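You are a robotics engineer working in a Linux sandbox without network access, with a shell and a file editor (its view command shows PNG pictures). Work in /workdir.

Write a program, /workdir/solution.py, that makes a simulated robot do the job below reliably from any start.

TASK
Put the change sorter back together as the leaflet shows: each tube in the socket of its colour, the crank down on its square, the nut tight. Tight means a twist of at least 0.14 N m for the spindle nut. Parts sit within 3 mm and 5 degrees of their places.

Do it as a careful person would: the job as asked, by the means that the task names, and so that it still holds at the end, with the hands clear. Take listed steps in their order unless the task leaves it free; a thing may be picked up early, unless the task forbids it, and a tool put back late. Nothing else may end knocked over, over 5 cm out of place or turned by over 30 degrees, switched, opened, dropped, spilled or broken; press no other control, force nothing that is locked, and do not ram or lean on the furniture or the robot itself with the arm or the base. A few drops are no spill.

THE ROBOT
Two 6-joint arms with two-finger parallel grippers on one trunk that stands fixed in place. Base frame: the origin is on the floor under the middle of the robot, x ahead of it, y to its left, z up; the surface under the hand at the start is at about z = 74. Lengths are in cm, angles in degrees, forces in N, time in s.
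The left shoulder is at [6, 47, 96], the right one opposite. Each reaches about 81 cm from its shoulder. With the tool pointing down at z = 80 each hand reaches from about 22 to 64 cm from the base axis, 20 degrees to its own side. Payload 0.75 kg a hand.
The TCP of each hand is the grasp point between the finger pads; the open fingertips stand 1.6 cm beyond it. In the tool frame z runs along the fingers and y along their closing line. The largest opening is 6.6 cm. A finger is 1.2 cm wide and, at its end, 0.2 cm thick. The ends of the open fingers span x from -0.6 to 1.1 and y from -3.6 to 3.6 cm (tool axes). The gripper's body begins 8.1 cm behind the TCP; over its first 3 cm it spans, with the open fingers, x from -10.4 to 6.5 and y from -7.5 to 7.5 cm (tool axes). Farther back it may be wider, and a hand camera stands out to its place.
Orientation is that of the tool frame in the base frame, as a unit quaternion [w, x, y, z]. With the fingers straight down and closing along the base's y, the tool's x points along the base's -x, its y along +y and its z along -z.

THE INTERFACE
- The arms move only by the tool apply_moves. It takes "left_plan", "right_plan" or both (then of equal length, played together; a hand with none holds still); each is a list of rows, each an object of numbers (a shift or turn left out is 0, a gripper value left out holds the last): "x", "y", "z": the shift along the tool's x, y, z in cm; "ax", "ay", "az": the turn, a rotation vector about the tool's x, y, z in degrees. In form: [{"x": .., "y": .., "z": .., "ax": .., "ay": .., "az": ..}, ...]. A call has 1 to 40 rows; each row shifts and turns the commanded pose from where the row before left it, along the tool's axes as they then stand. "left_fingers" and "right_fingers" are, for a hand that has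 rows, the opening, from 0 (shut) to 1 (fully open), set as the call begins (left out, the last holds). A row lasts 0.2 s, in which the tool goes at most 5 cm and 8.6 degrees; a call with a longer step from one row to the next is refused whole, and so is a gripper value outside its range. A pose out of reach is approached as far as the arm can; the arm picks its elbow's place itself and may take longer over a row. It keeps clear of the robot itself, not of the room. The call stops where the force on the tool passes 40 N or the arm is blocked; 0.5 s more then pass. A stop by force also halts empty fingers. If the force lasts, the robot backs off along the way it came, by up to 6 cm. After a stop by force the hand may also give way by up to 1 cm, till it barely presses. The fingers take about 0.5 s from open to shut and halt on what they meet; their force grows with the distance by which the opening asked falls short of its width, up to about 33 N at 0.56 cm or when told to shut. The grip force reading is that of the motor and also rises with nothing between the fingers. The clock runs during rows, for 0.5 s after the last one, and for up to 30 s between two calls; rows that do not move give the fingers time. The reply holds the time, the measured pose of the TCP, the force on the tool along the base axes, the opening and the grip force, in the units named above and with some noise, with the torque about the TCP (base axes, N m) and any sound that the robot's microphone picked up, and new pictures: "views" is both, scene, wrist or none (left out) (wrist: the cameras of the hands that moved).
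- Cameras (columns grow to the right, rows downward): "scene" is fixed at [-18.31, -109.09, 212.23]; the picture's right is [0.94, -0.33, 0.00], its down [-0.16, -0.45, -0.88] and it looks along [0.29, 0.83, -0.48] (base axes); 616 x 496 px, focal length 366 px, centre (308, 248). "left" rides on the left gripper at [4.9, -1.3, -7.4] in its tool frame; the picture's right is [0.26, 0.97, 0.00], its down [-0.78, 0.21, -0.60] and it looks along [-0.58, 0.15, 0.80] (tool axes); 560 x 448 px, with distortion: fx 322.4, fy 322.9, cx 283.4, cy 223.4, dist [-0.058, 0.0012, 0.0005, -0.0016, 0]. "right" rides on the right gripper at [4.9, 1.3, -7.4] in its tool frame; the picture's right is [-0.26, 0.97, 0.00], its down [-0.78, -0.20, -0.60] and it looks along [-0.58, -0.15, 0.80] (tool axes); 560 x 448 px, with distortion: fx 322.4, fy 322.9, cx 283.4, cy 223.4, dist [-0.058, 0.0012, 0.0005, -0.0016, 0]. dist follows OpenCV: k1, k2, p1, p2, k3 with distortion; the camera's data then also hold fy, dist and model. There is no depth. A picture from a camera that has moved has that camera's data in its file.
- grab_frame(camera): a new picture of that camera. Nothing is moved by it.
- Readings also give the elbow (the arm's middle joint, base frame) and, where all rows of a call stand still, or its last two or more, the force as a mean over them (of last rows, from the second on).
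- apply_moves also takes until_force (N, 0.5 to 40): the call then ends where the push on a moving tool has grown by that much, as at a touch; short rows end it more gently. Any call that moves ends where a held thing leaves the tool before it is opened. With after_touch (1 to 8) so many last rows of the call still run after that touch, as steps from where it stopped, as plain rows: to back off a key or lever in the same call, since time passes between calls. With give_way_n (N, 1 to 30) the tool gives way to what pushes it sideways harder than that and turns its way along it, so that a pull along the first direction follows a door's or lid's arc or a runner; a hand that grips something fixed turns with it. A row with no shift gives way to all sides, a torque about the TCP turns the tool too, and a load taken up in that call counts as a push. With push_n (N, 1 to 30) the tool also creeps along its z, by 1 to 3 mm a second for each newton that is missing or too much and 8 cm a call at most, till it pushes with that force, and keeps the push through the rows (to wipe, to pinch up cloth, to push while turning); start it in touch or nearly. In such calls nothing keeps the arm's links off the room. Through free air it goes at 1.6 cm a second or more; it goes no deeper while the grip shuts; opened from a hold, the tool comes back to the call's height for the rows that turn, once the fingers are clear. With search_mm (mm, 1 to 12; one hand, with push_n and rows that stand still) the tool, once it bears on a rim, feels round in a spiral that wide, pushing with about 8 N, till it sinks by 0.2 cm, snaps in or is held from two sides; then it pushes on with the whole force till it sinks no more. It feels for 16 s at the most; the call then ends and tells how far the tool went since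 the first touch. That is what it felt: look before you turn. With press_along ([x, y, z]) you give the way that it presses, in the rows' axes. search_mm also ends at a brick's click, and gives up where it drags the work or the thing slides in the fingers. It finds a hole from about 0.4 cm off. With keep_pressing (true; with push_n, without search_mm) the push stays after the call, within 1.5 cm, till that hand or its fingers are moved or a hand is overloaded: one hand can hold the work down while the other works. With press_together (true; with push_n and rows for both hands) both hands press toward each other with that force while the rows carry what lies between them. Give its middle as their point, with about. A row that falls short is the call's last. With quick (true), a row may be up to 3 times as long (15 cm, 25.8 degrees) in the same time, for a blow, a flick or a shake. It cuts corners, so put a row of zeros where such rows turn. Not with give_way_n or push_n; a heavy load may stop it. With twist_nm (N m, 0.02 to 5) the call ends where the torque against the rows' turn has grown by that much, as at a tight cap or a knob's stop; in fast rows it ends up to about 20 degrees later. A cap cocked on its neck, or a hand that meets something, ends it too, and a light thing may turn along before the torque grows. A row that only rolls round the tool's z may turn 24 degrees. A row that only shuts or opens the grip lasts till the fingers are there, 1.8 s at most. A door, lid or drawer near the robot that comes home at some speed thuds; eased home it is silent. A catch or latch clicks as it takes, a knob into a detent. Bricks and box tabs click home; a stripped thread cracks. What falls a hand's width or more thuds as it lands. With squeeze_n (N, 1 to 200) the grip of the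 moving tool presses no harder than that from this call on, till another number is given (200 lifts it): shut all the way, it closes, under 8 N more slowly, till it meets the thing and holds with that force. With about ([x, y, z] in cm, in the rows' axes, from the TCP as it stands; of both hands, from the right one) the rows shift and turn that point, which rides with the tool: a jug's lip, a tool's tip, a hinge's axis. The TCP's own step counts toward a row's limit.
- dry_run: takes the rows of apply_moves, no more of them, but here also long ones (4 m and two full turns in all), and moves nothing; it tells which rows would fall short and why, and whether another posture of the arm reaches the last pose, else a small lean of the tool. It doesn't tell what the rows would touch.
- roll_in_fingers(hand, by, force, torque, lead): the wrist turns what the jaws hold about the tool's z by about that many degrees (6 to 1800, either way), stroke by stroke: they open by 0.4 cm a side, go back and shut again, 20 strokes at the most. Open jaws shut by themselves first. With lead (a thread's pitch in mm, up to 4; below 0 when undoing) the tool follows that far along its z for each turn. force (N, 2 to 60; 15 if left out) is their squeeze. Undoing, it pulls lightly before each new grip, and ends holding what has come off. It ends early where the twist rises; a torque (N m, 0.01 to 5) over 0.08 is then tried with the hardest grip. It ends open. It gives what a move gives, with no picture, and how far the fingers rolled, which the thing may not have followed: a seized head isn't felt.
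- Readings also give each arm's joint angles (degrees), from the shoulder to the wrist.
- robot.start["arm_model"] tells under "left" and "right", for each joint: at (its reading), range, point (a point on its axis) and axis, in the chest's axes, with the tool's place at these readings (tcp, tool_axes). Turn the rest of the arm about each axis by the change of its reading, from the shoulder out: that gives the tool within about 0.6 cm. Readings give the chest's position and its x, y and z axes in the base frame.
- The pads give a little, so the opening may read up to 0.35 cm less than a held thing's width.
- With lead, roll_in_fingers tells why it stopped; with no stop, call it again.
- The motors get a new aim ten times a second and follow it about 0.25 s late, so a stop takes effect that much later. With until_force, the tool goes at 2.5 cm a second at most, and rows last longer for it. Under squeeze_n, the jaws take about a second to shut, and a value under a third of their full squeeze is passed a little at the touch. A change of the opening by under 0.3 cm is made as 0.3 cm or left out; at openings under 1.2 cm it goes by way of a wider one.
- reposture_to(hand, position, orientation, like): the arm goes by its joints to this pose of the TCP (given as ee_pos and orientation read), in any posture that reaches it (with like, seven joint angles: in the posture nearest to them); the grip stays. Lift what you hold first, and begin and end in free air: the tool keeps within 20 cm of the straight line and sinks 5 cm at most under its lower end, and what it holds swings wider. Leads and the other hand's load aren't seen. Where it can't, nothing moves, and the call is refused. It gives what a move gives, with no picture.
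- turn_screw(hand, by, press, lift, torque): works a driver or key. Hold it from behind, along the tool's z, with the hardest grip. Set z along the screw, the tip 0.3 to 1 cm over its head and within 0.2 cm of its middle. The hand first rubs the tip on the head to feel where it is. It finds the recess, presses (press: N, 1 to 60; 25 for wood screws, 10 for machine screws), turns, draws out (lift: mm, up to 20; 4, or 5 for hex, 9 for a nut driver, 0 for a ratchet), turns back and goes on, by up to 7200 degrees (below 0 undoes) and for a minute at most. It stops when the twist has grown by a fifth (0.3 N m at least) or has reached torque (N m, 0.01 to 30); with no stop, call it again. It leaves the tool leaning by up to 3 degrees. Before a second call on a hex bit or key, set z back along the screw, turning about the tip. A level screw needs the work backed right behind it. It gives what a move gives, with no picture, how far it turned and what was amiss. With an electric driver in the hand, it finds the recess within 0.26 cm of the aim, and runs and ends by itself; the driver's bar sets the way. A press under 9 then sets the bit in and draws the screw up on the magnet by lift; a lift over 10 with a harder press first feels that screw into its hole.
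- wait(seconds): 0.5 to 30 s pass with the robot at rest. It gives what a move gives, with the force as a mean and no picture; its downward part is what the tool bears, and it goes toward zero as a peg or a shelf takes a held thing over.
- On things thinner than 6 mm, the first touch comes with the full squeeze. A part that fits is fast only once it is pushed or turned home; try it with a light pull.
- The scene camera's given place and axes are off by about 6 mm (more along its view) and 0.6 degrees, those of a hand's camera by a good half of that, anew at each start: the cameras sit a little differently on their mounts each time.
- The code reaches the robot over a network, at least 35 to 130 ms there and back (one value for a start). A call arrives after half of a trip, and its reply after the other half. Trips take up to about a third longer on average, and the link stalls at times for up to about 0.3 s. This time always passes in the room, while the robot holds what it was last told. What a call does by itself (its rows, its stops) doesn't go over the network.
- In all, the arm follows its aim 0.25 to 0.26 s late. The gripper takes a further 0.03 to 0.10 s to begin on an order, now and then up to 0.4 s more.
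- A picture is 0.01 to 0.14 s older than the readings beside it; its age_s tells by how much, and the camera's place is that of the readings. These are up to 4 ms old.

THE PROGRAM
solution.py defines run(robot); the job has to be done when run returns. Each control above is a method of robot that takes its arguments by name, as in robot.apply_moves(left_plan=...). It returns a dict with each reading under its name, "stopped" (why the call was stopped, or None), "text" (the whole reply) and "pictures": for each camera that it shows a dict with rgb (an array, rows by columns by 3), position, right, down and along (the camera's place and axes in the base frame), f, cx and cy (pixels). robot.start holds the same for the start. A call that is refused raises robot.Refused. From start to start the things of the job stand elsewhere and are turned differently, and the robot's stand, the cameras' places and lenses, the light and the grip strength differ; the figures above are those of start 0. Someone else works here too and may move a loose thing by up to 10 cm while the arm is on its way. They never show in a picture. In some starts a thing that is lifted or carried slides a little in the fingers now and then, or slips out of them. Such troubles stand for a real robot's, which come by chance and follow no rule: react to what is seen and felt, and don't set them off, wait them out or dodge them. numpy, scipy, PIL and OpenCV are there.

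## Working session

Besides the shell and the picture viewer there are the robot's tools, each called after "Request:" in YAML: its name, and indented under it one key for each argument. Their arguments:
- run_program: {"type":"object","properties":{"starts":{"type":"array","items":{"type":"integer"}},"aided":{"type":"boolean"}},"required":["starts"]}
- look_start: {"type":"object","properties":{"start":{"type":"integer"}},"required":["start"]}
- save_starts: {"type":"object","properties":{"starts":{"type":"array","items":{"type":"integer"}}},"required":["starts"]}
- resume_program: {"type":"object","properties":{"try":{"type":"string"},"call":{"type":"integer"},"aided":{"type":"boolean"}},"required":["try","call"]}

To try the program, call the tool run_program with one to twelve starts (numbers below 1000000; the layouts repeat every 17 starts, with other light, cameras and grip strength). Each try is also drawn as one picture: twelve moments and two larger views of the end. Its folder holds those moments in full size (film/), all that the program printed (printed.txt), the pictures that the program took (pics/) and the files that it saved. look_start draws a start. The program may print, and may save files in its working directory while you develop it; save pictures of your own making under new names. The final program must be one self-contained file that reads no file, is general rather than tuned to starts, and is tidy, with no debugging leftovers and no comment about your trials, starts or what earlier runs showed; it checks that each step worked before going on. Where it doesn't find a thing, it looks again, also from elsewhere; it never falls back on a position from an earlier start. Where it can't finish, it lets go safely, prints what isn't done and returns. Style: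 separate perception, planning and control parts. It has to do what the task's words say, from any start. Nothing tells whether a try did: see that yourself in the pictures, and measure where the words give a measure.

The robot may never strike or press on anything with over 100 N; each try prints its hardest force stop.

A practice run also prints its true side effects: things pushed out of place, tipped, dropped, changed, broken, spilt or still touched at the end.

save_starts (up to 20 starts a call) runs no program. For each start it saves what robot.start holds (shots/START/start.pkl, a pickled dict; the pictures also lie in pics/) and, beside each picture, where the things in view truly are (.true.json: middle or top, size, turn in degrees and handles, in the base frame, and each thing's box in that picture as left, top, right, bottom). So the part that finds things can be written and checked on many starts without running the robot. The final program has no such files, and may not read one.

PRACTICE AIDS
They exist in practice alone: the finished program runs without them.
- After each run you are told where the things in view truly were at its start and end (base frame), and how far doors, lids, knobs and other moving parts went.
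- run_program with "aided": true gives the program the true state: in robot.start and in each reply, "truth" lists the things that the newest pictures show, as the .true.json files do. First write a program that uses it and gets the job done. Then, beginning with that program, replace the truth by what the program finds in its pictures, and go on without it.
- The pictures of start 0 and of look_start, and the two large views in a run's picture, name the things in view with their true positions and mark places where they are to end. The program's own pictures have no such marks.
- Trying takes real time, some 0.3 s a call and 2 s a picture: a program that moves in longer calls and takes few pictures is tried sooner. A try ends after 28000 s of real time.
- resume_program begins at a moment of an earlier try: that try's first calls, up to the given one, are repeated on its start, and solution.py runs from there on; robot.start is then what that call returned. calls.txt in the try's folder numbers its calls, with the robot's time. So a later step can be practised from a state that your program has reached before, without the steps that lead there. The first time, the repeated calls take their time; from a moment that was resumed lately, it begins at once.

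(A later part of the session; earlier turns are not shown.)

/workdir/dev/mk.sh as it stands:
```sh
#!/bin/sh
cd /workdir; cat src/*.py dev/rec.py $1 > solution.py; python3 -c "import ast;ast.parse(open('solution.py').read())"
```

```bash
cd /workdir; cut -c1-130 runs/055_start110/log.txt | head -30; for d in runs/050_start1{07,09,10,12,13,15}; do echo == $d; grep -E "bowl" $d/log.txt | cut -c1-110; done
```

```text
208  521 lose quarter tube
215  551 found quarter tube table [49.35 -7.55  2.52] z [ 0.37 -0.05  0.93] yaw 72.51 1.94
215  551 facing [56.63 -4.43] -112.33 0.47
215  551 pick quarter tube right 9.40 lean 25 tip 0 base
223  598 grip quarter tube 2.75 2.91 [-0.12 0.00 -0.09 | 0.0 0.1 -0.0]
225  600 station quarter tube base right 3.57 0.00
230  616 CHECKPOINT hover quarter tube
231  618 aimed quarter tube [0.23 -0.12 1.47 | -3.7 -4.7 0.0]
233  622 landed quarter tube 0 [-0.10 0.02 0.09 | -0.1 -0.7 -0.1] -0.94 True
234  624 home quarter tube [-0.16 0.08 0.03 | -0.1 0.2 0.2]
237  628 released quarter tube True [-0.07 0.02 -0.06 | -0.4 -0.0 0.0] True
237  628 pick rail right 2.26 lean 20 tip 0 base
246  646 grip rail 0.34 0.36 [0.00 0.00 0.06 | -0.0 0.1 0.0]
248  649 station rail base right 1.12 0.00
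253  663 CHECKPOINT hover rail
254  664 aimed rail [-0.06 -0.03 1.74 | 0.0 0.1 0.1]
256  668 landed rail 0 [0.10 -0.02 0.42 | -0.4 -0.3 -0.1] -0.84 True
257  670 home rail [0.05 0.00 0.04 | -0.1 -0.1 -0.0]
260  675 released rail True [-0.00 0.03 0.09 | 0.5 -0.3 -0.2] True
260  675 CHECKPOINT done rail
== runs/050_start107
206  533 pick bowl right 1.84 lean 0 tip 0 table
214  562 grip bowl 0.29 0.34 [0.08 0.00 0.14 | -0.0 0.0 -0.0]
216  565 station bowl table right 0.31 0.00
220  573 CHECKPOINT hover bowl
221  575 home bowl [-0.08 0.22 -0.09 | 0.2 -0.0 -0.0]
224  580 released bowl True [-0.13 0.17 -0.00 | 0.0 -0.0 -0.3] True
224  580 pick bowl right 1.84 lean 25 tip 0 base
232  596 grip bowl 0.26 0.34 [0.12 0.00 -0.02 | -0.0 0.1 0.0]
234  599 station bowl base right 0.88 0.00
238  610 CHECKPOINT hover bowl
239  612 aimed bowl [0.07 -0.01 7.66 | 0.1 -0.2 0.1]
241  616 landed bowl 0 [0.10 0.02 6.36 | -0.3 -0.5 -0.1] -0.89 True
243  619 lower bowl [-0.01 0.01 3.82 | -0.4 -0.1 0.3]
245  622 lower bowl [0.04 0.03 1.50 | 0.1 -0.3 0.3]
247  625 aimed bowl [0.05 0.01 1.00 | -0.1 -0.2 2.1]
249  629 landed bowl 0 [0.02 -0.07 0.05 | 0.5 0.3 0.0] -0.64 True
250  631 home bowl [0.02 -0.05 0.00 | -0.0 0.0 -0.0]
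253  636 released bowl True [0.02 -0.05 -0.01 | -0.0 0.2 0.6] True
253  636 CHECKPOINT done bowl
== runs/050_start109
  0    0 drops {'penny tube': 11, 'shield': 12, 'rail': 25, 'bowl': 18, 'disc': 18, 'nut': 17}
358  954 pick bowl right 3.07 lean 30 tip 0 base
365  969 grip bowl 0.22 0.34 [-0.17 0.00 -0.05 | 0.0 -0.1 0.0]
367  971 station bowl base right 1.58 0.00
371  978 DROP bowl [ 42.15 -17.24  85.89] 0.00
373  980 lose bowl
380 1000 found bowl table [ 41.99 -17.36  -0.05] z [0. 0. 1.] yaw 168.68 1.90
380 1000 pick bowl right 2.78 lean 35 tip 0 base
387 1030 grip bowl 0.29 0.34 [-0.17 -0.00 0.08 | 0.0 -0.1 -0.0]
389 1032 station bowl base right 1.01 0.00
394 1051 CHECKPOINT hover bowl
396 1054 aimed bowl [-0.04 0.04 7.71 | 0.1 0.0 0.0]
398 1058 landed bowl 0 [0.02 -0.29 7.50 | -1.6 -0.3 0.0] 0.25 False
402 1064 aimed bowl [0.11 0.10 7.60 | -0.1 -0.2 -0.3]
404 1067 landed bowl 1 [0.09 -0.12 6.55 | 0.5 0.1 -0.3] -0.70 True
406 1071 lower bowl [0.08 -0.11 4.22 | -0.5 1.1 -0.2]
408 1075 lower bowl [0.07 -0.05 1.69 | -0.2 -0.0 -0.3]
409 1077 aimed bowl [0.02 0.01 1.20 | 0.1 -0.3 1.9]
411 1080 landed bowl 0 [0.00 0.03 0.58 | 2.1 1.6 -0.2] -0.11 False
414 1086 aimed bowl [0.06 -0.09 1.20 | -0.2 -0.0 -2.5]
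416 1089 landed bowl 1 [0.00 0.11 0.39 | 1.3 0.8 -0.4] -0.30 False
420 1096 aimed bowl [0.04 -0.03 1.15 | -0.0 -0.1 2.2]
422 1099 landed bowl 2 [-0.00 0.13 0.33 | 1.9 1.4 -0.3] -0.36 False
425 1104 aimed bowl [0.04 0.00 1.11 | -0.1 -0.2 -1.4]
427 1108 landed bowl 3 [0.08 0.11 0.02 | -0.1 0.2 0.4] -0.67 True
428 1110 home bowl [0.10 -0.02 -0.01 | -0.1 -0.2 -0.2]
431 1115 released bowl True [0.00 -0.01 -0.00 | -0.2 0.1 -0.2] True
431 1115 CHECKPOINT done bowl
== runs/050_start110
  0    0 drops {'shield': 18, 'bowl': 11, 'disc': 5, 'crank': 14, 'nut': 14}
221  547 pick bowl right 3.34 lean 40 tip 0 base
228  562 grip bowl 0.42 0.34 [0.07 0.00 0.03 | -0.0 0.1 -0.0]
230  565 station bowl base right 1.20 0.00
234  570 DROP bowl [ 60.16 -30.9   81.46] 0.00
236  572 lose bowl
243  597 found bowl table [ 60.69 -30.98  -0.05] z [ 0. -0.  1.] yaw 165.26 1.78
243  597 pick bowl right 3.38 lean 40 tip 0 base
250  628 grip bowl 0.44 0.34 [-0.08 -0.00 -0.11 | -0.0 0.1 0.0]
252  631 station bowl base right 1.20 0.00
257  647 CHECKPOINT hover bowl
258  649 aimed bowl [0.03 -0.04 7.75 | 0.1 -0.2 0.1]
260  652 landed bowl 0 [0.19 0.07 6.51 | 0.0 -0.1 -0.0] -0.74 True
262  656 lower bowl [0.02 0.03 4.16 | -0.1 0.2 -0.2]
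264  659 lower bowl [0.07 0.02 1.80 | -0.2 -0.2 -0.2]
266  662 aimed bowl [0.04 0.07 1.26 | 0.1 -0.2 2.2]
268  665 landed bowl 0 [0.08 0.07 0.03 | 0.6 0.7 -0.2] -0.66 True
269  667 home bowl [0.13 0.05 -0.01 | 0.1 -0.3 0.1]
272  671 released bowl True [0.05 -0.03 0.02 | 0.2 -0.1 -0.6] True
272  671 CHECKPOINT done bowl
== runs/050_start112
  0    0 drops {'quarter tube': 16, 'dime tube': 5, 'shield': 17, 'bowl': 18, 'nut': 5}
269  732 pick bowl right 3.12 lean 35 tip 0 base
277  746 grip bowl 0.29 0.34 [0.02 -0.00 -0.11 | 0.0 0.2 -0.0]
279  748 station bowl base right 1.38 0.00
284  760 DROP bowl [51.98 -4.2  99.12] 0.00
286  762 lose bowl
295  801 found bowl table [ 60.45 -22.1   -0.12] z [-0.   -0.01  1.  ] yaw -15.44 2.36
295  801 pick bowl right 4.38 lean 35 tip 0 base
303  828 grip bowl 0.38 0.34 [-0.03 0.00 -0.02 | -0.0 0.0 -0.0]
305  831 station bowl base right 1.47 0.00
310  847 CHECKPOINT hover bowl
312  850 aimed bowl [-0.23 0.04 8.06 | 0.1 0.3 0.3]
314  853 landed bowl 0 [0.04 -0.03 6.17 | 1.0 0.1 -0.1] -1.08 True
316  857 lower bowl [0.09 0.03 3.70 | 0.6 0.1 0.3]
318  860 lower bowl [0.06 0.01 1.76 | -0.1 -0.2 0.1]
320  863 aimed bowl [0.19 0.05 1.23 | 0.2 -0.3 2.0]
322  866 landed bowl 0 [-0.01 0.02 0.22 | 0.7 0.8 -0.1] -0.47 True
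323  868 home bowl [0.14 -0.10 0.14 | -0.0 0.2 -0.0]
326  873 released bowl True [0.03 0.05 0.33 | 3.6 -0.1 3.0] False
328  878 released bowl True [0.00 0.09 0.31 | 3.5 -0.1 3.7] False
330  885 released bowl True [0.03 0.04 0.28 | 3.2 -0.5 3.5] False
332  888 pick bowl right 3.08 lean 35 tip 0 base
341  910 grip bowl 0.25 0.34 [-0.25 0.00 -0.19 | -0.0 -0.2 -0.0]
343  913 station bowl base right 1.17 0.00
348  926 CHECKPOINT hover bowl
350  929 aimed bowl [0.02 -0.03 7.75 | -0.0 -0.1 0.1]
352  932 landed bowl 0 [-0.02 -0.14 6.71 | -0.4 -0.1 0.2] -0.54 True
354  935 aimed bowl [0.01 -0.09 7.39 | -0.0 -0.1 0.1]
356  939 landed bowl 0 [-0.03 0.02 6.03 | 2.6 2.9 -0.0] -0.79 True
358  942 lower bowl [0.03 -0.04 3.93 | 0.3 0.3 -0.1]
360  945 lower bowl [0.04 -0.04 1.75 | 0.1 -0.3 0.0]
361  947 aimed bowl [0.03 -0.06 1.25 | -0.1 0.1 2.0]
363  951 landed bowl 0 [0.09 -0.00 0.33 | 1.5 -2.5 -0.4] -0.36 False
366  955 aimed bowl [0.06 0.03 1.17 | -0.3 -0.3 -2.1]
368  959 landed bowl 1 [0.05 0.07 0.04 | -0.1 -0.1 -0.5] -0.65 True
369  960 home bowl [0.04 -0.04 0.08 | -0.1 -0.2 0.0]
372  965 released bowl True [-0.05 -0.04 0.00 | -0.2 0.2 -0.7] True
372  965 CHECKPOINT done bowl
== runs/050_start113
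  0    0 drops {'quarter tube': 5, 'dime tube': 17, 'shield': 5, 'bowl': 14, 'disc': 5, 'crank': 13}
304  751 pick bowl right 5.59 lean 50 tip 0 base
312  770 grip bowl 0.34 0.34 [0.00 0.00 0.19 | -0.0 0.1 -0.0]
314  773 station bowl base right 1.95 0.00
319  785 DROP bowl [ 50.04 -22.66  80.54] 0.00
321  786 lose bowl
328  808 found bowl table [ 49.7  -22.38  -0.01] z [-0. -0.  1.] yaw -21.32 1.76
328  808 pick bowl right 4.57 lean 45 tip 0 base
336  837 grip bowl 0.40 0.34 [-0.14 -0.00 -0.07 | 0.0 0.0 -0.0]
338  839 station bowl base right 1.62 0.00
343  856 CHECKPOINT hover bowl
344  857 aimed bowl [0.10 0.07 7.67 | -0.1 -0.1 -0.1]
346  861 landed bowl 0 [0.18 -0.07 6.73 | -1.1 -0.2 -1.4] -0.52 True
348  863 aimed bowl [0.06 0.01 6.97 | -0.4 -0.4 -0.2]
350  867 landed bowl 0 [0.10 -0.00 6.24 | -0.3 -0.5 -0.1] -0.58 True
352  870 lower bowl [-0.13 0.47 5.94 | 1.1 1.3 -0.2]
352  870 trouble in seat the bowl jams
353  872 trouble the bowl jams
355  874 station bowl base right 1.94 0.00
359  884 CHECKPOINT hover bowl
361  886 aimed bowl [-0.08 0.09 7.56 | -0.1 0.0 0.1]
363  890 landed bowl 0 [0.11 0.03 7.08 | -0.5 0.3 0.0] -0.17 False
367  895 aimed bowl [0.02 -0.03 7.91 | -0.0 0.1 -0.7]
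369  899 landed bowl 1 [-0.02 0.03 7.31 | 0.2 0.9 -0.2] 0.06 False
372  903 aimed bowl [0.19 0.14 7.84 | 0.0 0.1 0.7]
374  906 landed bowl 2 [0.21 -0.15 6.21 | -0.3 0.0 1.0] -1.04 True
376  910 lower bowl [0.20 0.01 3.68 | -0.3 -0.3 0.4]
378  913 lower bowl [0.02 0.04 1.62 | 1.1 0.2 0.5]
380  915 aimed bowl [-0.00 0.04 1.33 | 0.1 -0.1 1.9]
382  919 landed bowl 0 [0.09 -0.09 0.14 | -0.1 0.2 0.1] -0.55 True
383  920 home bowl [0.09 -0.06 0.15 | -0.1 0.1 -0.1]
386  925 released bowl True [0.05 0.00 0.03 | -0.3 0.6 1.1] True
386  925 CHECKPOINT done bowl
== runs/050_start115
  0    0 drops {'shield': 5, 'rail': 13, 'bowl': 5, 'disc': 12, 'crank': 17, 'nut': 16}
234  628 pick bowl right 3.17 lean 0 tip 0 table
241  652 grip bowl 0.28 0.34 [-0.04 -0.00 0.06 | 0.0 -0.1 -0.0]
245  657 DROP bowl [ 52.56 -19.81  78.01] 0.00
247  659 lose bowl
256  701 found bowl table [ 52.53 -19.65  -0.13] z [ 0.   -0.01  1.  ] yaw 92.53 2.39
256  701 pick bowl right 3.17 lean 0 tip 0 table
263  742 grip bowl 0.22 0.34 [-0.09 -0.00 -0.04 | -0.0 -0.2 -0.0]
265  744 station bowl table right 0.35 0.00
269  752 CHECKPOINT hover bowl
270  754 home bowl [-0.01 0.13 -0.11 | 0.1 -0.2 -0.2]
273  758 released bowl True [-0.00 0.01 -0.00 | 0.0 -0.0 -0.4] True
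273  758 pick bowl right 3.18 lean 40 tip 0 base
280  771 grip bowl 0.28 0.34 [-0.01 0.00 -0.02 | -0.0 -0.1 -0.0]
282  773 station bowl base right 1.05 0.00
287  788 CHECKPOINT hover bowl
288  790 aimed bowl [0.05 0.06 7.73 | -0.0 0.1 -0.1]
290  794 landed bowl 0 [0.05 0.07 6.59 | -0.2 0.3 -0.3] -0.66 True
292  796 aimed bowl [-0.09 -0.03 7.34 | 0.3 -0.1 0.3]
294  800 landed bowl 0 [-0.36 0.49 7.65 | 0.9 1.1 -3.5] 0.83 False
298  805 aimed bowl [0.11 -0.06 7.63 | -0.2 -0.1 -0.3]
300  808 landed bowl 1 [-0.08 0.33 7.71 | 1.1 1.3 -0.7] 0.89 False
304  814 aimed bowl [0.02 0.19 7.58 | 0.4 0.4 -1.0]
306  817 landed bowl 2 [-0.06 0.21 7.69 | 0.9 1.2 -0.9] 0.87 False
310  822 aimed bowl [-0.04 0.01 7.64 | 0.1 0.2 2.0]
312  826 landed bowl 3 [-0.01 0.14 7.51 | 0.4 0.9 1.6] 0.69 False
316  831 aimed bowl [-0.14 -0.04 7.63 | 0.3 0.3 1.1]
318  834 landed bowl 4 [-0.21 0.04 7.50 | 0.4 0.9 0.6] 0.68 False
322  839 aimed bowl [0.04 0.01 7.56 | 0.1 0.0 -1.5]
324  843 landed bowl 5 [-0.11 0.18 7.77 | 0.8 1.5 -1.7] 0.95 False
328  848 aimed bowl [-0.27 0.03 7.59 | 0.3 0.3 1.9]
330  852 landed bowl 6 [-0.29 0.13 7.48 | 0.7 1.0 1.3] 0.66 False
334  856 aimed bowl [0.09 -0.10 7.61 | 0.2 -0.2 -1.3]
336  860 landed bowl 7 [-0.02 0.15 7.70 | 0.4 1.1 -1.6] 0.88 False
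338  862 trouble in seat the bowl does not go in
339  864 trouble the bowl does not go in
341  866 station bowl base right 1.03 0.00
347  880 CHECKPOINT hover bowl
349  883 aimed bowl [0.00 0.11 8.13 | 0.1 0.1 -0.0]
351  887 landed bowl 0 [0.04 0.01 7.05 | 0.1 -0.2 0.0] -0.20 False
355  892 aimed bowl [0.05 -0.05 7.32 | -0.3 -0.2 -0.6]
357  896 landed bowl 1 [0.18 0.01 6.16 | -0.6 -0.4 -1.1] -1.09 True
359  899 lower bowl [0.13 -0.00 3.42 | -0.2 -0.6 0.3]
361  902 lower bowl [0.06 -0.07 1.25 | -0.4 -0.4 -0.2]
362  903 aimed bowl [0.10 -0.07 1.13 | -0.5 -0.0 1.8]
364  907 landed bowl 0 [0.04 0.09 0.42 | 2.5 1.5 0.4] -0.27 False
368  912 aimed bowl [-0.01 -0.00 1.00 | -0.2 -0.3 -2.3]
370  916 landed bowl 1 [-0.03 0.03 0.58 | 1.3 0.2 0.2] -0.11 False
373  920 aimed bowl [0.06 -0.10 1.23 | -0.1 0.1 3.4]
375  923 landed bowl 2 [0.01 0.07 0.66 | 0.7 0.5 1.6] -0.03 False
379  929 aimed bowl [0.13 -0.11 1.10 | 0.1 0.1 -0.6]
381  932 landed bowl 3 [0.04 -0.08 0.63 | 1.0 0.6 1.8] -0.06 False
384  936 aimed bowl [0.10 -0.10 1.32 | 0.3 0.0 2.0]
386  940 landed bowl 4 [0.08 0.04 0.45 | 2.5 1.5 0.7] -0.24 False
389  944 aimed bowl [0.03 -0.13 1.23 | -0.3 0.3 -0.8]
391  948 landed bowl 5 [-0.02 -0.05 0.64 | 0.7 0.0 1.9] -0.05 False
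395  953 aimed bowl [-0.10 0.06 1.16 | -0.1 -0.4 0.4]
397  956 landed bowl 6 [-0.02 0.01 0.37 | 2.7 0.4 -1.0] -0.32 False
400  960 aimed bowl [0.12 -0.05 1.14 | -0.1 0.2 -2.8]
402  964 landed bowl 7 [0.13 0.04 0.08 | 0.6 0.3 -1.0] -0.61 True
403  966 home bowl [0.14 0.02 0.01 | -0.1 -0.1 -0.2]
406  970 released bowl True [0.11 -0.34 0.26 | -0.3 -0.3 1.9] True
406  970 CHECKPOINT done bowl
```

```bash
cd /workdir; sh dev/mk.sh dev/e27.py; df -h /workdir | tail -1; du -sh runs
```

```text
/dev/vda        252G  9.8G   72G  13% /
8.0G	runs
```

Request:
run_program:
  starts: [364,365,366,367,368,369,370,371,372,373,374,375]

```text
start 364: the program ran to its end; ended at 1612 s after 543 calls; force stops 0; side effects: none; picture: runs/056_start364/film.png
truly, at the start (base frame, cm): change sorter base middle [46.0, 2.3, 83.5], turned -86.0 degrees; dime tube middle [29.9, 31.3, 77.7], turned 167.0 degrees; penny tube middle [51.0, 29.9, 77.7], turned -18.0 degrees; nickel tube middle [32.1, 21.6, 77.7], turned -146.0 degrees; quarter tube middle [50.6, 43.5, 77.7], turned -39.0 degrees; front shield middle [62.1, 26.9, 78.2], turned -64.0 degrees; coin rail middle [42.3, 25.4, 74.8], turned -94.0 degrees; hopper bowl middle [41.8, -20.8, 75.9], turned 121.0 degrees; pocket disc middle [59.7, -34.0, 76.7], turned 85.0 degrees; hand crank middle [36.6, -37.0, 75.6], turned -76.0 degrees; spindle nut middle [28.9, -6.1, 74.7], turned 80.0 degrees
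truly, at the end (base frame, cm): change sorter base middle [46.7, 2.7, 83.5], turned -86.0 degrees; dime tube middle [40.9, 8.0, 79.7], turned -117.0 degrees; penny tube middle [41.2, 4.4, 79.7], turned -88.0 degrees; nickel tube middle [41.4, 0.7, 79.7], turned 115.0 degrees; quarter tube middle [41.7, -3.2, 79.7], turned -169.0 degrees; front shield middle [38.7, 2.3, 79.8], turned -86.0 degrees; coin rail middle [40.6, 2.3, 84.6], turned -86.0 degrees; hopper bowl middle [47.9, 2.9, 87.7], turned -87.0 degrees; pocket disc middle [48.4, 2.9, 89.0], turned 1.0 degrees; hand crank middle [49.2, 3.0, 92.5], turned 1.0 degrees; spindle nut middle [48.4, 2.9, 92.5], turned 162.0 degrees
While fitting the nut: the fingers miss the nut.
While centring the crank: the crank is not on the spindle.
While centring the crank: the crank is not on the spindle.
While centring the crank: the crank is not on the spindle.

start 365: the program ran to its end; ended at 1409 s after 500 calls; force stops 0; side effects: none; picture: runs/056_start365/film.png
truly, at the start (base frame, cm): change sorter base middle [56.6, -4.2, 83.5], turned -112.0 degrees; dime tube middle [42.5, 19.1, 77.7], turned -168.0 degrees; penny tube middle [50.3, 36.9, 77.7], turned 16.0 degrees; nickel tube middle [33.1, 23.4, 77.7], turned 123.0 degrees; quarter tube middle [61.1, 25.5, 77.7], turned -97.0 degrees; front shield middle [68.1, 18.1, 78.2], turned -95.0 degrees; coin rail middle [36.6, 1.6, 74.8], turned -72.0 degrees; hopper bowl middle [58.9, -37.9, 75.9], turned 150.0 degrees; pocket disc middle [37.9, -35.8, 76.7], turned -169.0 degrees; hand crank middle [34.7, -17.3, 75.6], turned 97.0 degrees; spindle nut middle [40.3, -25.9, 74.7], turned -167.0 degrees
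truly, at the end (base frame, cm): change sorter base middle [56.6, -4.6, 83.5], turned -114.0 degrees; dime tube middle [54.0, 2.7, 79.7], turned -41.0 degrees; penny tube middle [52.6, -0.6, 79.7], turned 80.0 degrees; nickel tube middle [51.1, -4.0, 79.7], turned -17.0 degrees; quarter tube middle [49.4, -7.5, 79.7], turned -108.0 degrees; front shield middle [49.4, -1.4, 79.8], turned -114.0 degrees; coin rail middle [51.0, -2.2, 84.6], turned -115.0 degrees; hopper bowl middle [57.8, -5.1, 87.7], turned -115.0 degrees; pocket disc middle [58.1, -5.3, 89.0], turned -55.0 degrees; hand crank middle [57.4, -5.8, 92.5], turned -145.0 degrees; spindle nut middle [58.1, -5.3, 92.5], turned -18.0 degrees

start 366: the program ran to its end; ended at 1434 s after 466 calls; force stops 0; side effects: none; picture: runs/056_start366/film.png
truly, at the start (base frame, cm): change sorter base middle [49.1, 1.9, 83.5], turned -45.0 degrees; dime tube middle [61.8, 18.6, 77.7], turned -48.0 degrees; penny tube middle [30.7, 13.4, 77.7], turned -175.0 degrees; nickel tube middle [28.1, 18.5, 77.7], turned -120.0 degrees; quarter tube middle [28.8, 5.7, 77.7], turned -121.0 degrees; front shield middle [55.1, 28.2, 78.2], turned -90.0 degrees; coin rail middle [42.9, 25.3, 74.8], turned 126.0 degrees; hopper bowl middle [52.7, -21.0, 75.9], turned -103.0 degrees; pocket disc middle [51.5, -46.1, 76.7], turned 33.0 degrees; hand crank middle [39.6, -24.7, 75.6], turned -86.0 degrees; spindle nut middle [50.3, -32.4, 74.7], turned -156.0 degrees
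truly, at the end (base frame, cm): change sorter base middle [49.0, 1.9, 83.5], turned -46.0 degrees; dime tube middle [41.3, 2.2, 79.7], turned -49.0 degrees; penny tube middle [43.8, -0.3, 79.7], turned 168.0 degrees; nickel tube middle [46.4, -3.0, 79.7], turned 164.0 degrees; coin rail middle [44.7, -2.4, 84.6], turned -45.0 degrees; hopper bowl middle [50.0, 2.9, 87.7], turned -47.0 degrees; pocket disc middle [50.2, 3.2, 89.0], turned 141.0 degrees; hand crank middle [50.8, 3.9, 92.5], turned 51.0 degrees; spindle nut middle [50.3, 3.1, 92.5], turned 5.0 degrees

start 367: the program ran to its end; ended at 1690 s after 562 calls; force stops 0; side effects: none; picture: runs/056_start367/film.png
truly, at the start (base frame, cm): change sorter base middle [50.5, -0.3, 83.5], turned -86.0 degrees; dime tube middle [35.7, 6.1, 77.7], turned 157.0 degrees; penny tube middle [40.9, -16.4, 77.7], turned 82.0 degrees; nickel tube middle [37.0, 10.9, 77.7], turned 72.0 degrees; quarter tube middle [35.5, 22.6, 77.7], turned 106.0 degrees; front shield middle [54.2, 21.3, 78.2], turned -84.0 degrees; coin rail middle [44.7, 22.3, 74.8], turned 84.0 degrees; hopper bowl middle [53.0, -21.0, 75.9], turned -76.0 degrees; pocket disc middle [56.4, -36.2, 76.7], turned -63.0 degrees; hand crank middle [39.8, -37.4, 75.6], turned 79.0 degrees; spindle nut middle [33.4, -12.3, 74.7], turned -180.0 degrees; shield stand middle [54.4, 21.3, 75.1], turned -84.0 degrees
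truly, at the end (base frame, cm): change sorter base middle [50.5, -0.3, 83.5], turned -86.0 degrees; dime tube middle [44.9, 4.9, 79.7], turned 134.0 degrees; penny tube middle [45.1, 1.3, 79.7], turned 113.0 degrees; nickel tube middle [45.4, -2.3, 79.7], turned 14.0 degrees; quarter tube middle [45.6, -6.2, 79.7], turned -12.0 degrees; front shield middle [42.6, -0.8, 79.8], turned -86.0 degrees; coin rail middle [44.4, -0.7, 84.6], turned -86.0 degrees; hopper bowl middle [51.8, -0.2, 87.7], turned -86.0 degrees; pocket disc middle [52.3, -0.2, 89.0], turned -110.0 degrees; hand crank middle [51.5, 0.1, 92.5], turned 163.0 degrees; spindle nut middle [52.2, -0.2, 92.5], turned -51.0 degrees
While fitting the nut: the fingers miss the nut.
While fitting the nut: the fingers miss the nut.

start 368: the program ran to its end; ended at 1794 s after 664 calls; force stops 0; side effects: none; picture: runs/056_start368/film.png
truly, at the start (base frame, cm): change sorter base middle [53.7, 2.8, 83.5], turned -105.0 degrees; dime tube middle [38.2, 28.2, 77.7], turned 53.0 degrees; penny tube middle [36.2, 3.9, 77.7], turned -118.0 degrees; nickel tube middle [40.2, 20.7, 77.7], turned 72.0 degrees; quarter tube middle [43.3, 32.7, 77.7], turned -23.0 degrees; front shield middle [72.1, 24.3, 78.2], turned -110.0 degrees; coin rail middle [50.3, 25.4, 74.8], turned -93.0 degrees; hopper bowl middle [52.0, -24.5, 75.9], turned -8.0 degrees; pocket disc middle [58.2, -42.8, 76.7], turned 4.0 degrees; hand crank middle [36.4, -14.0, 75.6], turned 17.0 degrees; spindle nut middle [48.0, -35.7, 74.7], turned 126.0 degrees
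truly, at the end (base frame, cm): change sorter base middle [53.8, 2.6, 83.5], turned -105.0 degrees; dime tube middle [50.2, 9.5, 79.7], turned -128.0 degrees; penny tube middle [49.2, 5.9, 79.7], turned -91.0 degrees; nickel tube middle [48.3, 2.4, 79.7], turned -48.0 degrees; quarter tube middle [47.2, -1.3, 79.7], turned -152.0 degrees; front shield middle [46.2, 4.8, 79.8], turned -106.0 degrees; coin rail middle [47.8, 4.2, 84.6], turned -105.0 degrees; hopper bowl middle [55.0, 2.3, 87.7], turned -105.0 degrees; pocket disc middle [55.4, 2.2, 89.0], turned -31.0 degrees; hand crank middle [55.8, 3.0, 92.5], turned 59.0 degrees; spindle nut middle [55.4, 2.2, 92.5], turned -79.0 degrees
While fitting the bowl: the bowl does not go in.
While fitting the bowl: the bowl does not go in.
While fitting the nut: the right arm was stopped (stopped in row 10 (right hand): the held thing left the tool; the commanded pose is now the measured one).

start 369: the program ran to its end; ended at 1561 s after 481 calls; force stops 0; side effects: none; picture: runs/056_start369/film.png
truly, at the start (base frame, cm): change sorter base middle [54.9, 11.9, 83.5], turned -112.0 degrees; dime tube middle [33.5, 39.8, 77.7], turned 34.0 degrees; penny tube middle [35.9, 25.6, 77.7], turned -10.0 degrees; nickel tube middle [35.4, 30.7, 77.7], turned -52.0 degrees; quarter tube middle [37.8, 15.4, 77.7], turned -177.0 degrees; front shield middle [66.5, 37.0, 78.2], turned -115.0 degrees; coin rail middle [46.0, 40.0, 74.8], turned -115.0 degrees; hopper bowl middle [51.0, -14.8, 75.9], turned -81.0 degrees; pocket disc middle [50.3, -30.0, 76.7], turned -46.0 degrees; hand crank middle [38.7, -12.4, 75.6], turned 101.0 degrees; spindle nut middle [45.4, -4.5, 74.7], turned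 -94.0 degrees
truly, at the end (base frame, cm): change sorter base middle [54.9, 11.9, 83.5], turned -112.0 degrees; dime tube middle [52.1, 19.2, 79.7], turned 74.0 degrees; penny tube middle [50.7, 15.8, 79.7], turned 118.0 degrees; nickel tube middle [49.3, 12.3, 79.7], turned 161.0 degrees; quarter tube middle [47.9, 8.7, 79.7], turned 127.0 degrees; coin rail middle [49.2, 14.3, 84.6], turned -112.0 degrees; hopper bowl middle [56.0, 11.5, 87.7], turned -113.0 degrees; pocket disc middle [56.4, 11.3, 89.0], turned -128.0 degrees; hand crank middle [55.7, 11.9, 92.5], turned 143.0 degrees

start 370: the program did not end by itself; ended at 43 s after 15 calls; force stops 0; side effects: none; picture: runs/056_start370/film.png
truly, at the start (base frame, cm): change sorter base middle [45.2, 4.8, 83.5], turned -84.0 degrees; dime tube middle [48.9, 19.3, 77.7], turned 114.0 degrees; penny tube middle [37.9, 32.2, 77.7], turned -122.0 degrees; nickel tube middle [33.1, 33.1, 77.7], turned 17.0 degrees; quarter tube middle [59.1, 5.8, 77.7], turned -90.0 degrees; front shield middle [56.9, 30.0, 78.2], turned -103.0 degrees; coin rail middle [46.7, 31.9, 74.8], turned -98.0 degrees; hopper bowl middle [52.4, -20.2, 75.9], turned 89.0 degrees; pocket disc middle [37.2, -36.8, 76.7], turned 68.0 degrees; hand crank middle [30.5, 17.4, 75.6], turned 102.0 degrees; spindle nut middle [40.6, -15.2, 74.7], turned 87.0 degrees; shield stand middle [57.0, 29.9, 75.1], turned -103.0 degrees
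truly, at the end (base frame, cm): change sorter base middle [45.2, 4.8, 83.5], turned -84.0 degrees; dime tube middle [48.9, 19.3, 77.7], turned 114.0 degrees; penny tube middle [37.9, 32.2, 77.7], turned -122.0 degrees; nickel tube middle [33.1, 33.1, 77.7], turned 17.0 degrees; quarter tube middle [59.1, 5.8, 77.7], turned -90.0 degrees; front shield middle [56.9, 30.0, 78.2], turned -103.0 degrees; coin rail middle [46.7, 31.9, 74.8], turned -98.0 degrees; hopper bowl middle [52.4, -20.2, 75.9], turned 89.0 degrees; pocket disc middle [37.2, -36.8, 76.7], turned 68.0 degrees; hand crank middle [30.5, 17.4, 75.6], turned 102.0 degrees; spindle nut middle [40.6, -15.2, 74.7], turned 87.0 degrees

start 371: the program ran to its end; ended at 1476 s after 500 calls; force stops 0; side effects: none; picture: runs/056_start371/film.png
truly, at the start (base frame, cm): change sorter base middle [54.9, -3.0, 83.5], turned -95.0 degrees; dime tube middle [53.2, 44.3, 77.7], turned -83.0 degrees; penny tube middle [35.7, 40.5, 77.7], turned 107.0 degrees; nickel tube middle [39.1, 9.3, 77.7], turned -42.0 degrees; quarter tube middle [32.2, 13.0, 77.7], turned -52.0 degrees; front shield middle [63.4, 17.5, 78.2], turned -97.0 degrees; coin rail middle [46.2, 24.9, 74.8], turned -69.0 degrees; hopper bowl middle [47.2, -24.5, 75.9], turned -38.0 degrees; pocket disc middle [59.6, -40.9, 76.7], turned -95.0 degrees; hand crank middle [43.3, -43.1, 75.6], turned -43.0 degrees; spindle nut middle [38.5, -6.6, 74.7], turned -63.0 degrees
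truly, at the end (base frame, cm): change sorter base middle [54.9, -3.0, 83.5], turned -96.0 degrees; dime tube middle [50.1, 3.0, 79.7], turned -115.0 degrees; penny tube middle [49.7, -0.5, 79.7], turned -109.0 degrees; nickel tube middle [49.4, -4.1, 79.7], turned 19.0 degrees; quarter tube middle [49.0, -8.1, 79.7], turned -48.0 degrees; front shield middle [46.9, -2.3, 79.8], turned -96.0 degrees; coin rail middle [48.8, -2.5, 84.6], turned -96.0 degrees; hopper bowl middle [56.1, -3.2, 87.7], turned -94.0 degrees; pocket disc middle [56.6, -3.1, 89.0], turned -124.0 degrees; hand crank middle [56.1, -3.8, 92.5], turned -122.0 degrees; spindle nut middle [56.5, -3.2, 92.5], turned 30.0 degrees

start 372: the program ran to its end; ended at 1600 s after 517 calls; force stops 0; side effects: none; picture: runs/056_start372/film.png
truly, at the start (base frame, cm): change sorter base middle [50.8, 4.2, 83.5], turned -86.0 degrees; dime tube middle [28.9, 33.2, 77.7], turned 101.0 degrees; penny tube middle [30.4, 27.6, 77.7], turned -73.0 degrees; nickel tube middle [34.2, 43.1, 77.7], turned 43.0 degrees; quarter tube middle [52.4, 32.5, 77.7], turned 154.0 degrees; front shield middle [60.7, 32.6, 78.2], turned -80.0 degrees; coin rail middle [44.2, 30.2, 74.8], turned -87.0 degrees; hopper bowl middle [60.8, -14.8, 75.9], turned 75.0 degrees; pocket disc middle [40.0, -14.6, 76.7], turned -26.0 degrees; hand crank middle [30.5, 3.3, 75.6], turned -89.0 degrees; spindle nut middle [38.3, -36.1, 74.7], turned -60.0 degrees; shield stand middle [60.9, 32.6, 75.1], turned -80.0 degrees
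truly, at the end (base frame, cm): change sorter base middle [50.8, 4.2, 83.5], turned -87.0 degrees; dime tube middle [45.1, 9.4, 79.7], turned -94.0 degrees; penny tube middle [45.4, 5.9, 79.7], turned -140.0 degrees; nickel tube middle [45.6, 2.2, 79.7], turned -98.0 degrees; quarter tube middle [45.8, -1.8, 79.7], turned 66.0 degrees; front shield middle [42.8, 3.8, 79.8], turned -87.0 degrees; coin rail middle [44.6, 3.9, 84.6], turned -87.0 degrees; hopper bowl middle [52.1, 4.2, 87.7], turned -86.0 degrees; pocket disc middle [52.4, 4.3, 89.0], turned -25.0 degrees; hand crank middle [53.2, 4.1, 92.5], turned -25.0 degrees; spindle nut middle [52.5, 4.3, 92.5], turned 129.0 degrees

start 373: the program did not end by itself; ended at 390 s after 117 calls; force stops 0; side effects: none; picture: runs/056_start373/film.png
truly, at the start (base frame, cm): change sorter base middle [52.0, 4.5, 83.5], turned 173.0 degrees; dime tube middle [60.0, 20.9, 77.7], turned 7.0 degrees; penny tube middle [53.0, 22.3, 77.7], turned -159.0 degrees; nickel tube middle [35.2, 17.9, 77.7], turned -147.0 degrees; quarter tube middle [31.1, 11.4, 77.7], turned 56.0 degrees; front shield middle [50.7, 35.2, 78.2], turned -108.0 degrees; coin rail middle [39.6, 37.8, 74.8], turned -83.0 degrees; hopper bowl middle [54.7, -14.1, 75.9], turned -102.0 degrees; pocket disc middle [60.9, -35.8, 76.7], turned 93.0 degrees; hand crank middle [36.3, -21.0, 75.6], turned -51.0 degrees; spindle nut middle [48.2, -29.4, 74.7], turned 129.0 degrees; shield stand middle [50.8, 35.1, 75.1], turned -108.0 degrees
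truly, at the end (base frame, cm): change sorter base middle [52.0, 4.5, 83.5], turned 173.0 degrees; nickel tube middle [51.0, 9.9, 79.7], turned -128.0 degrees; quarter tube middle [47.1, 10.4, 79.7], turned 153.0 degrees; front shield middle [50.7, 35.2, 78.2], turned -108.0 degrees; coin rail middle [39.6, 37.8, 74.8], turned -83.0 degrees; hopper bowl middle [54.7, -14.1, 75.9], turned -102.0 degrees; pocket disc middle [60.9, -35.8, 76.7], turned 93.0 degrees; hand crank middle [36.3, -21.0, 75.6], turned -51.0 degrees; shield stand middle [50.8, 35.1, 75.1], turned -108.0 degrees

start 374: the program did not end by itself; ended at 357 s after 109 calls; force stops 0; side effects: none; picture: runs/056_start374/film.png
truly, at the start (base frame, cm): change sorter base middle [36.8, 13.2, 83.5], turned 97.0 degrees; dime tube middle [38.3, 54.4, 77.7], turned -87.0 degrees; penny tube middle [38.5, 27.2, 77.7], turned -52.0 degrees; nickel tube middle [29.9, 28.6, 77.7], turned 161.0 degrees; quarter tube middle [66.2, 26.8, 77.7], turned 159.0 degrees; front shield middle [56.8, 43.4, 78.2], turned -85.0 degrees; coin rail middle [39.1, 41.3, 74.8], turned -86.0 degrees; hopper bowl middle [56.4, -3.8, 75.9], turned -29.0 degrees; pocket disc middle [46.9, -20.5, 76.7], turned 18.0 degrees; hand crank middle [32.9, -28.8, 75.6], turned 143.0 degrees; spindle nut middle [37.6, -9.6, 74.7], turned -20.0 degrees; shield stand middle [56.9, 43.5, 75.1], turned -85.0 degrees; leaflet middle [77.1, -4.8, 87.3], turned -94.0 degrees
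truly, at the end (base frame, cm): change sorter base middle [36.8, 13.2, 83.5], turned 97.0 degrees; dime tube middle [42.8, 8.4, 79.7], turned 69.0 degrees; penny tube middle [42.3, 11.9, 79.7], turned 47.0 degrees; nickel tube middle [41.9, 15.5, 79.7], turned 157.0 degrees; quarter tube middle [41.3, 19.4, 79.7], turned 88.0 degrees; front shield middle [56.8, 43.4, 78.2], turned -85.0 degrees; coin rail middle [39.1, 41.3, 74.8], turned -86.0 degrees; hopper bowl middle [56.4, -3.8, 75.9], turned -29.0 degrees; pocket disc middle [46.9, -20.5, 76.7], turned 18.0 degrees; hand crank middle [32.9, -28.8, 75.6], turned 143.0 degrees; spindle nut middle [37.6, -9.6, 74.7], turned -20.0 degrees; leaflet middle [77.1, -4.8, 87.3], turned -94.0 degrees

start 375: the program did not end by itself; ended at 32 s after 11 calls; force stops 0; side effects: none; picture: runs/056_start375/film.png
truly, at the start (base frame, cm): change sorter base middle [54.0, -0.4, 83.5], turned -6.0 degrees; dime tube middle [38.5, 35.0, 77.7], turned 16.0 degrees; penny tube middle [46.9, 41.6, 77.7], turned 174.0 degrees; nickel tube middle [51.2, 19.9, 77.7], turned -97.0 degrees; quarter tube middle [33.8, 2.6, 77.7], turned -138.0 degrees; front shield middle [69.4, 20.8, 78.2], turned -74.0 degrees; coin rail middle [36.2, 16.2, 74.8], turned -180.0 degrees; hopper bowl middle [52.9, -22.4, 75.9], turned -163.0 degrees; pocket disc middle [51.7, -44.9, 76.7], turned 21.0 degrees; hand crank middle [32.3, -17.6, 75.6], turned -24.0 degrees; spindle nut middle [41.3, -15.3, 74.7], turned 109.0 degrees
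truly, at the end (base frame, cm): change sorter base middle [54.0, -0.4, 83.5], turned -6.0 degrees; dime tube middle [38.5, 35.0, 77.7], turned 16.0 degrees; penny tube middle [46.9, 41.6, 77.7], turned 174.0 degrees; nickel tube middle [51.2, 19.9, 77.7], turned -97.0 degrees; quarter tube middle [33.8, 2.6, 77.7], turned -138.0 degrees; front shield middle [69.4, 20.8, 78.2], turned -74.0 degrees; coin rail middle [36.2, 16.2, 74.8], turned -180.0 degrees; hopper bowl middle [52.9, -22.4, 75.9], turned -163.0 degrees; pocket disc middle [51.7, -44.9, 76.7], turned 21.0 degrees; hand crank middle [32.3, -17.6, 75.6], turned -24.0 degrees; spindle nut middle [41.3, -15.3, 74.7], turned 109.0 degrees
```

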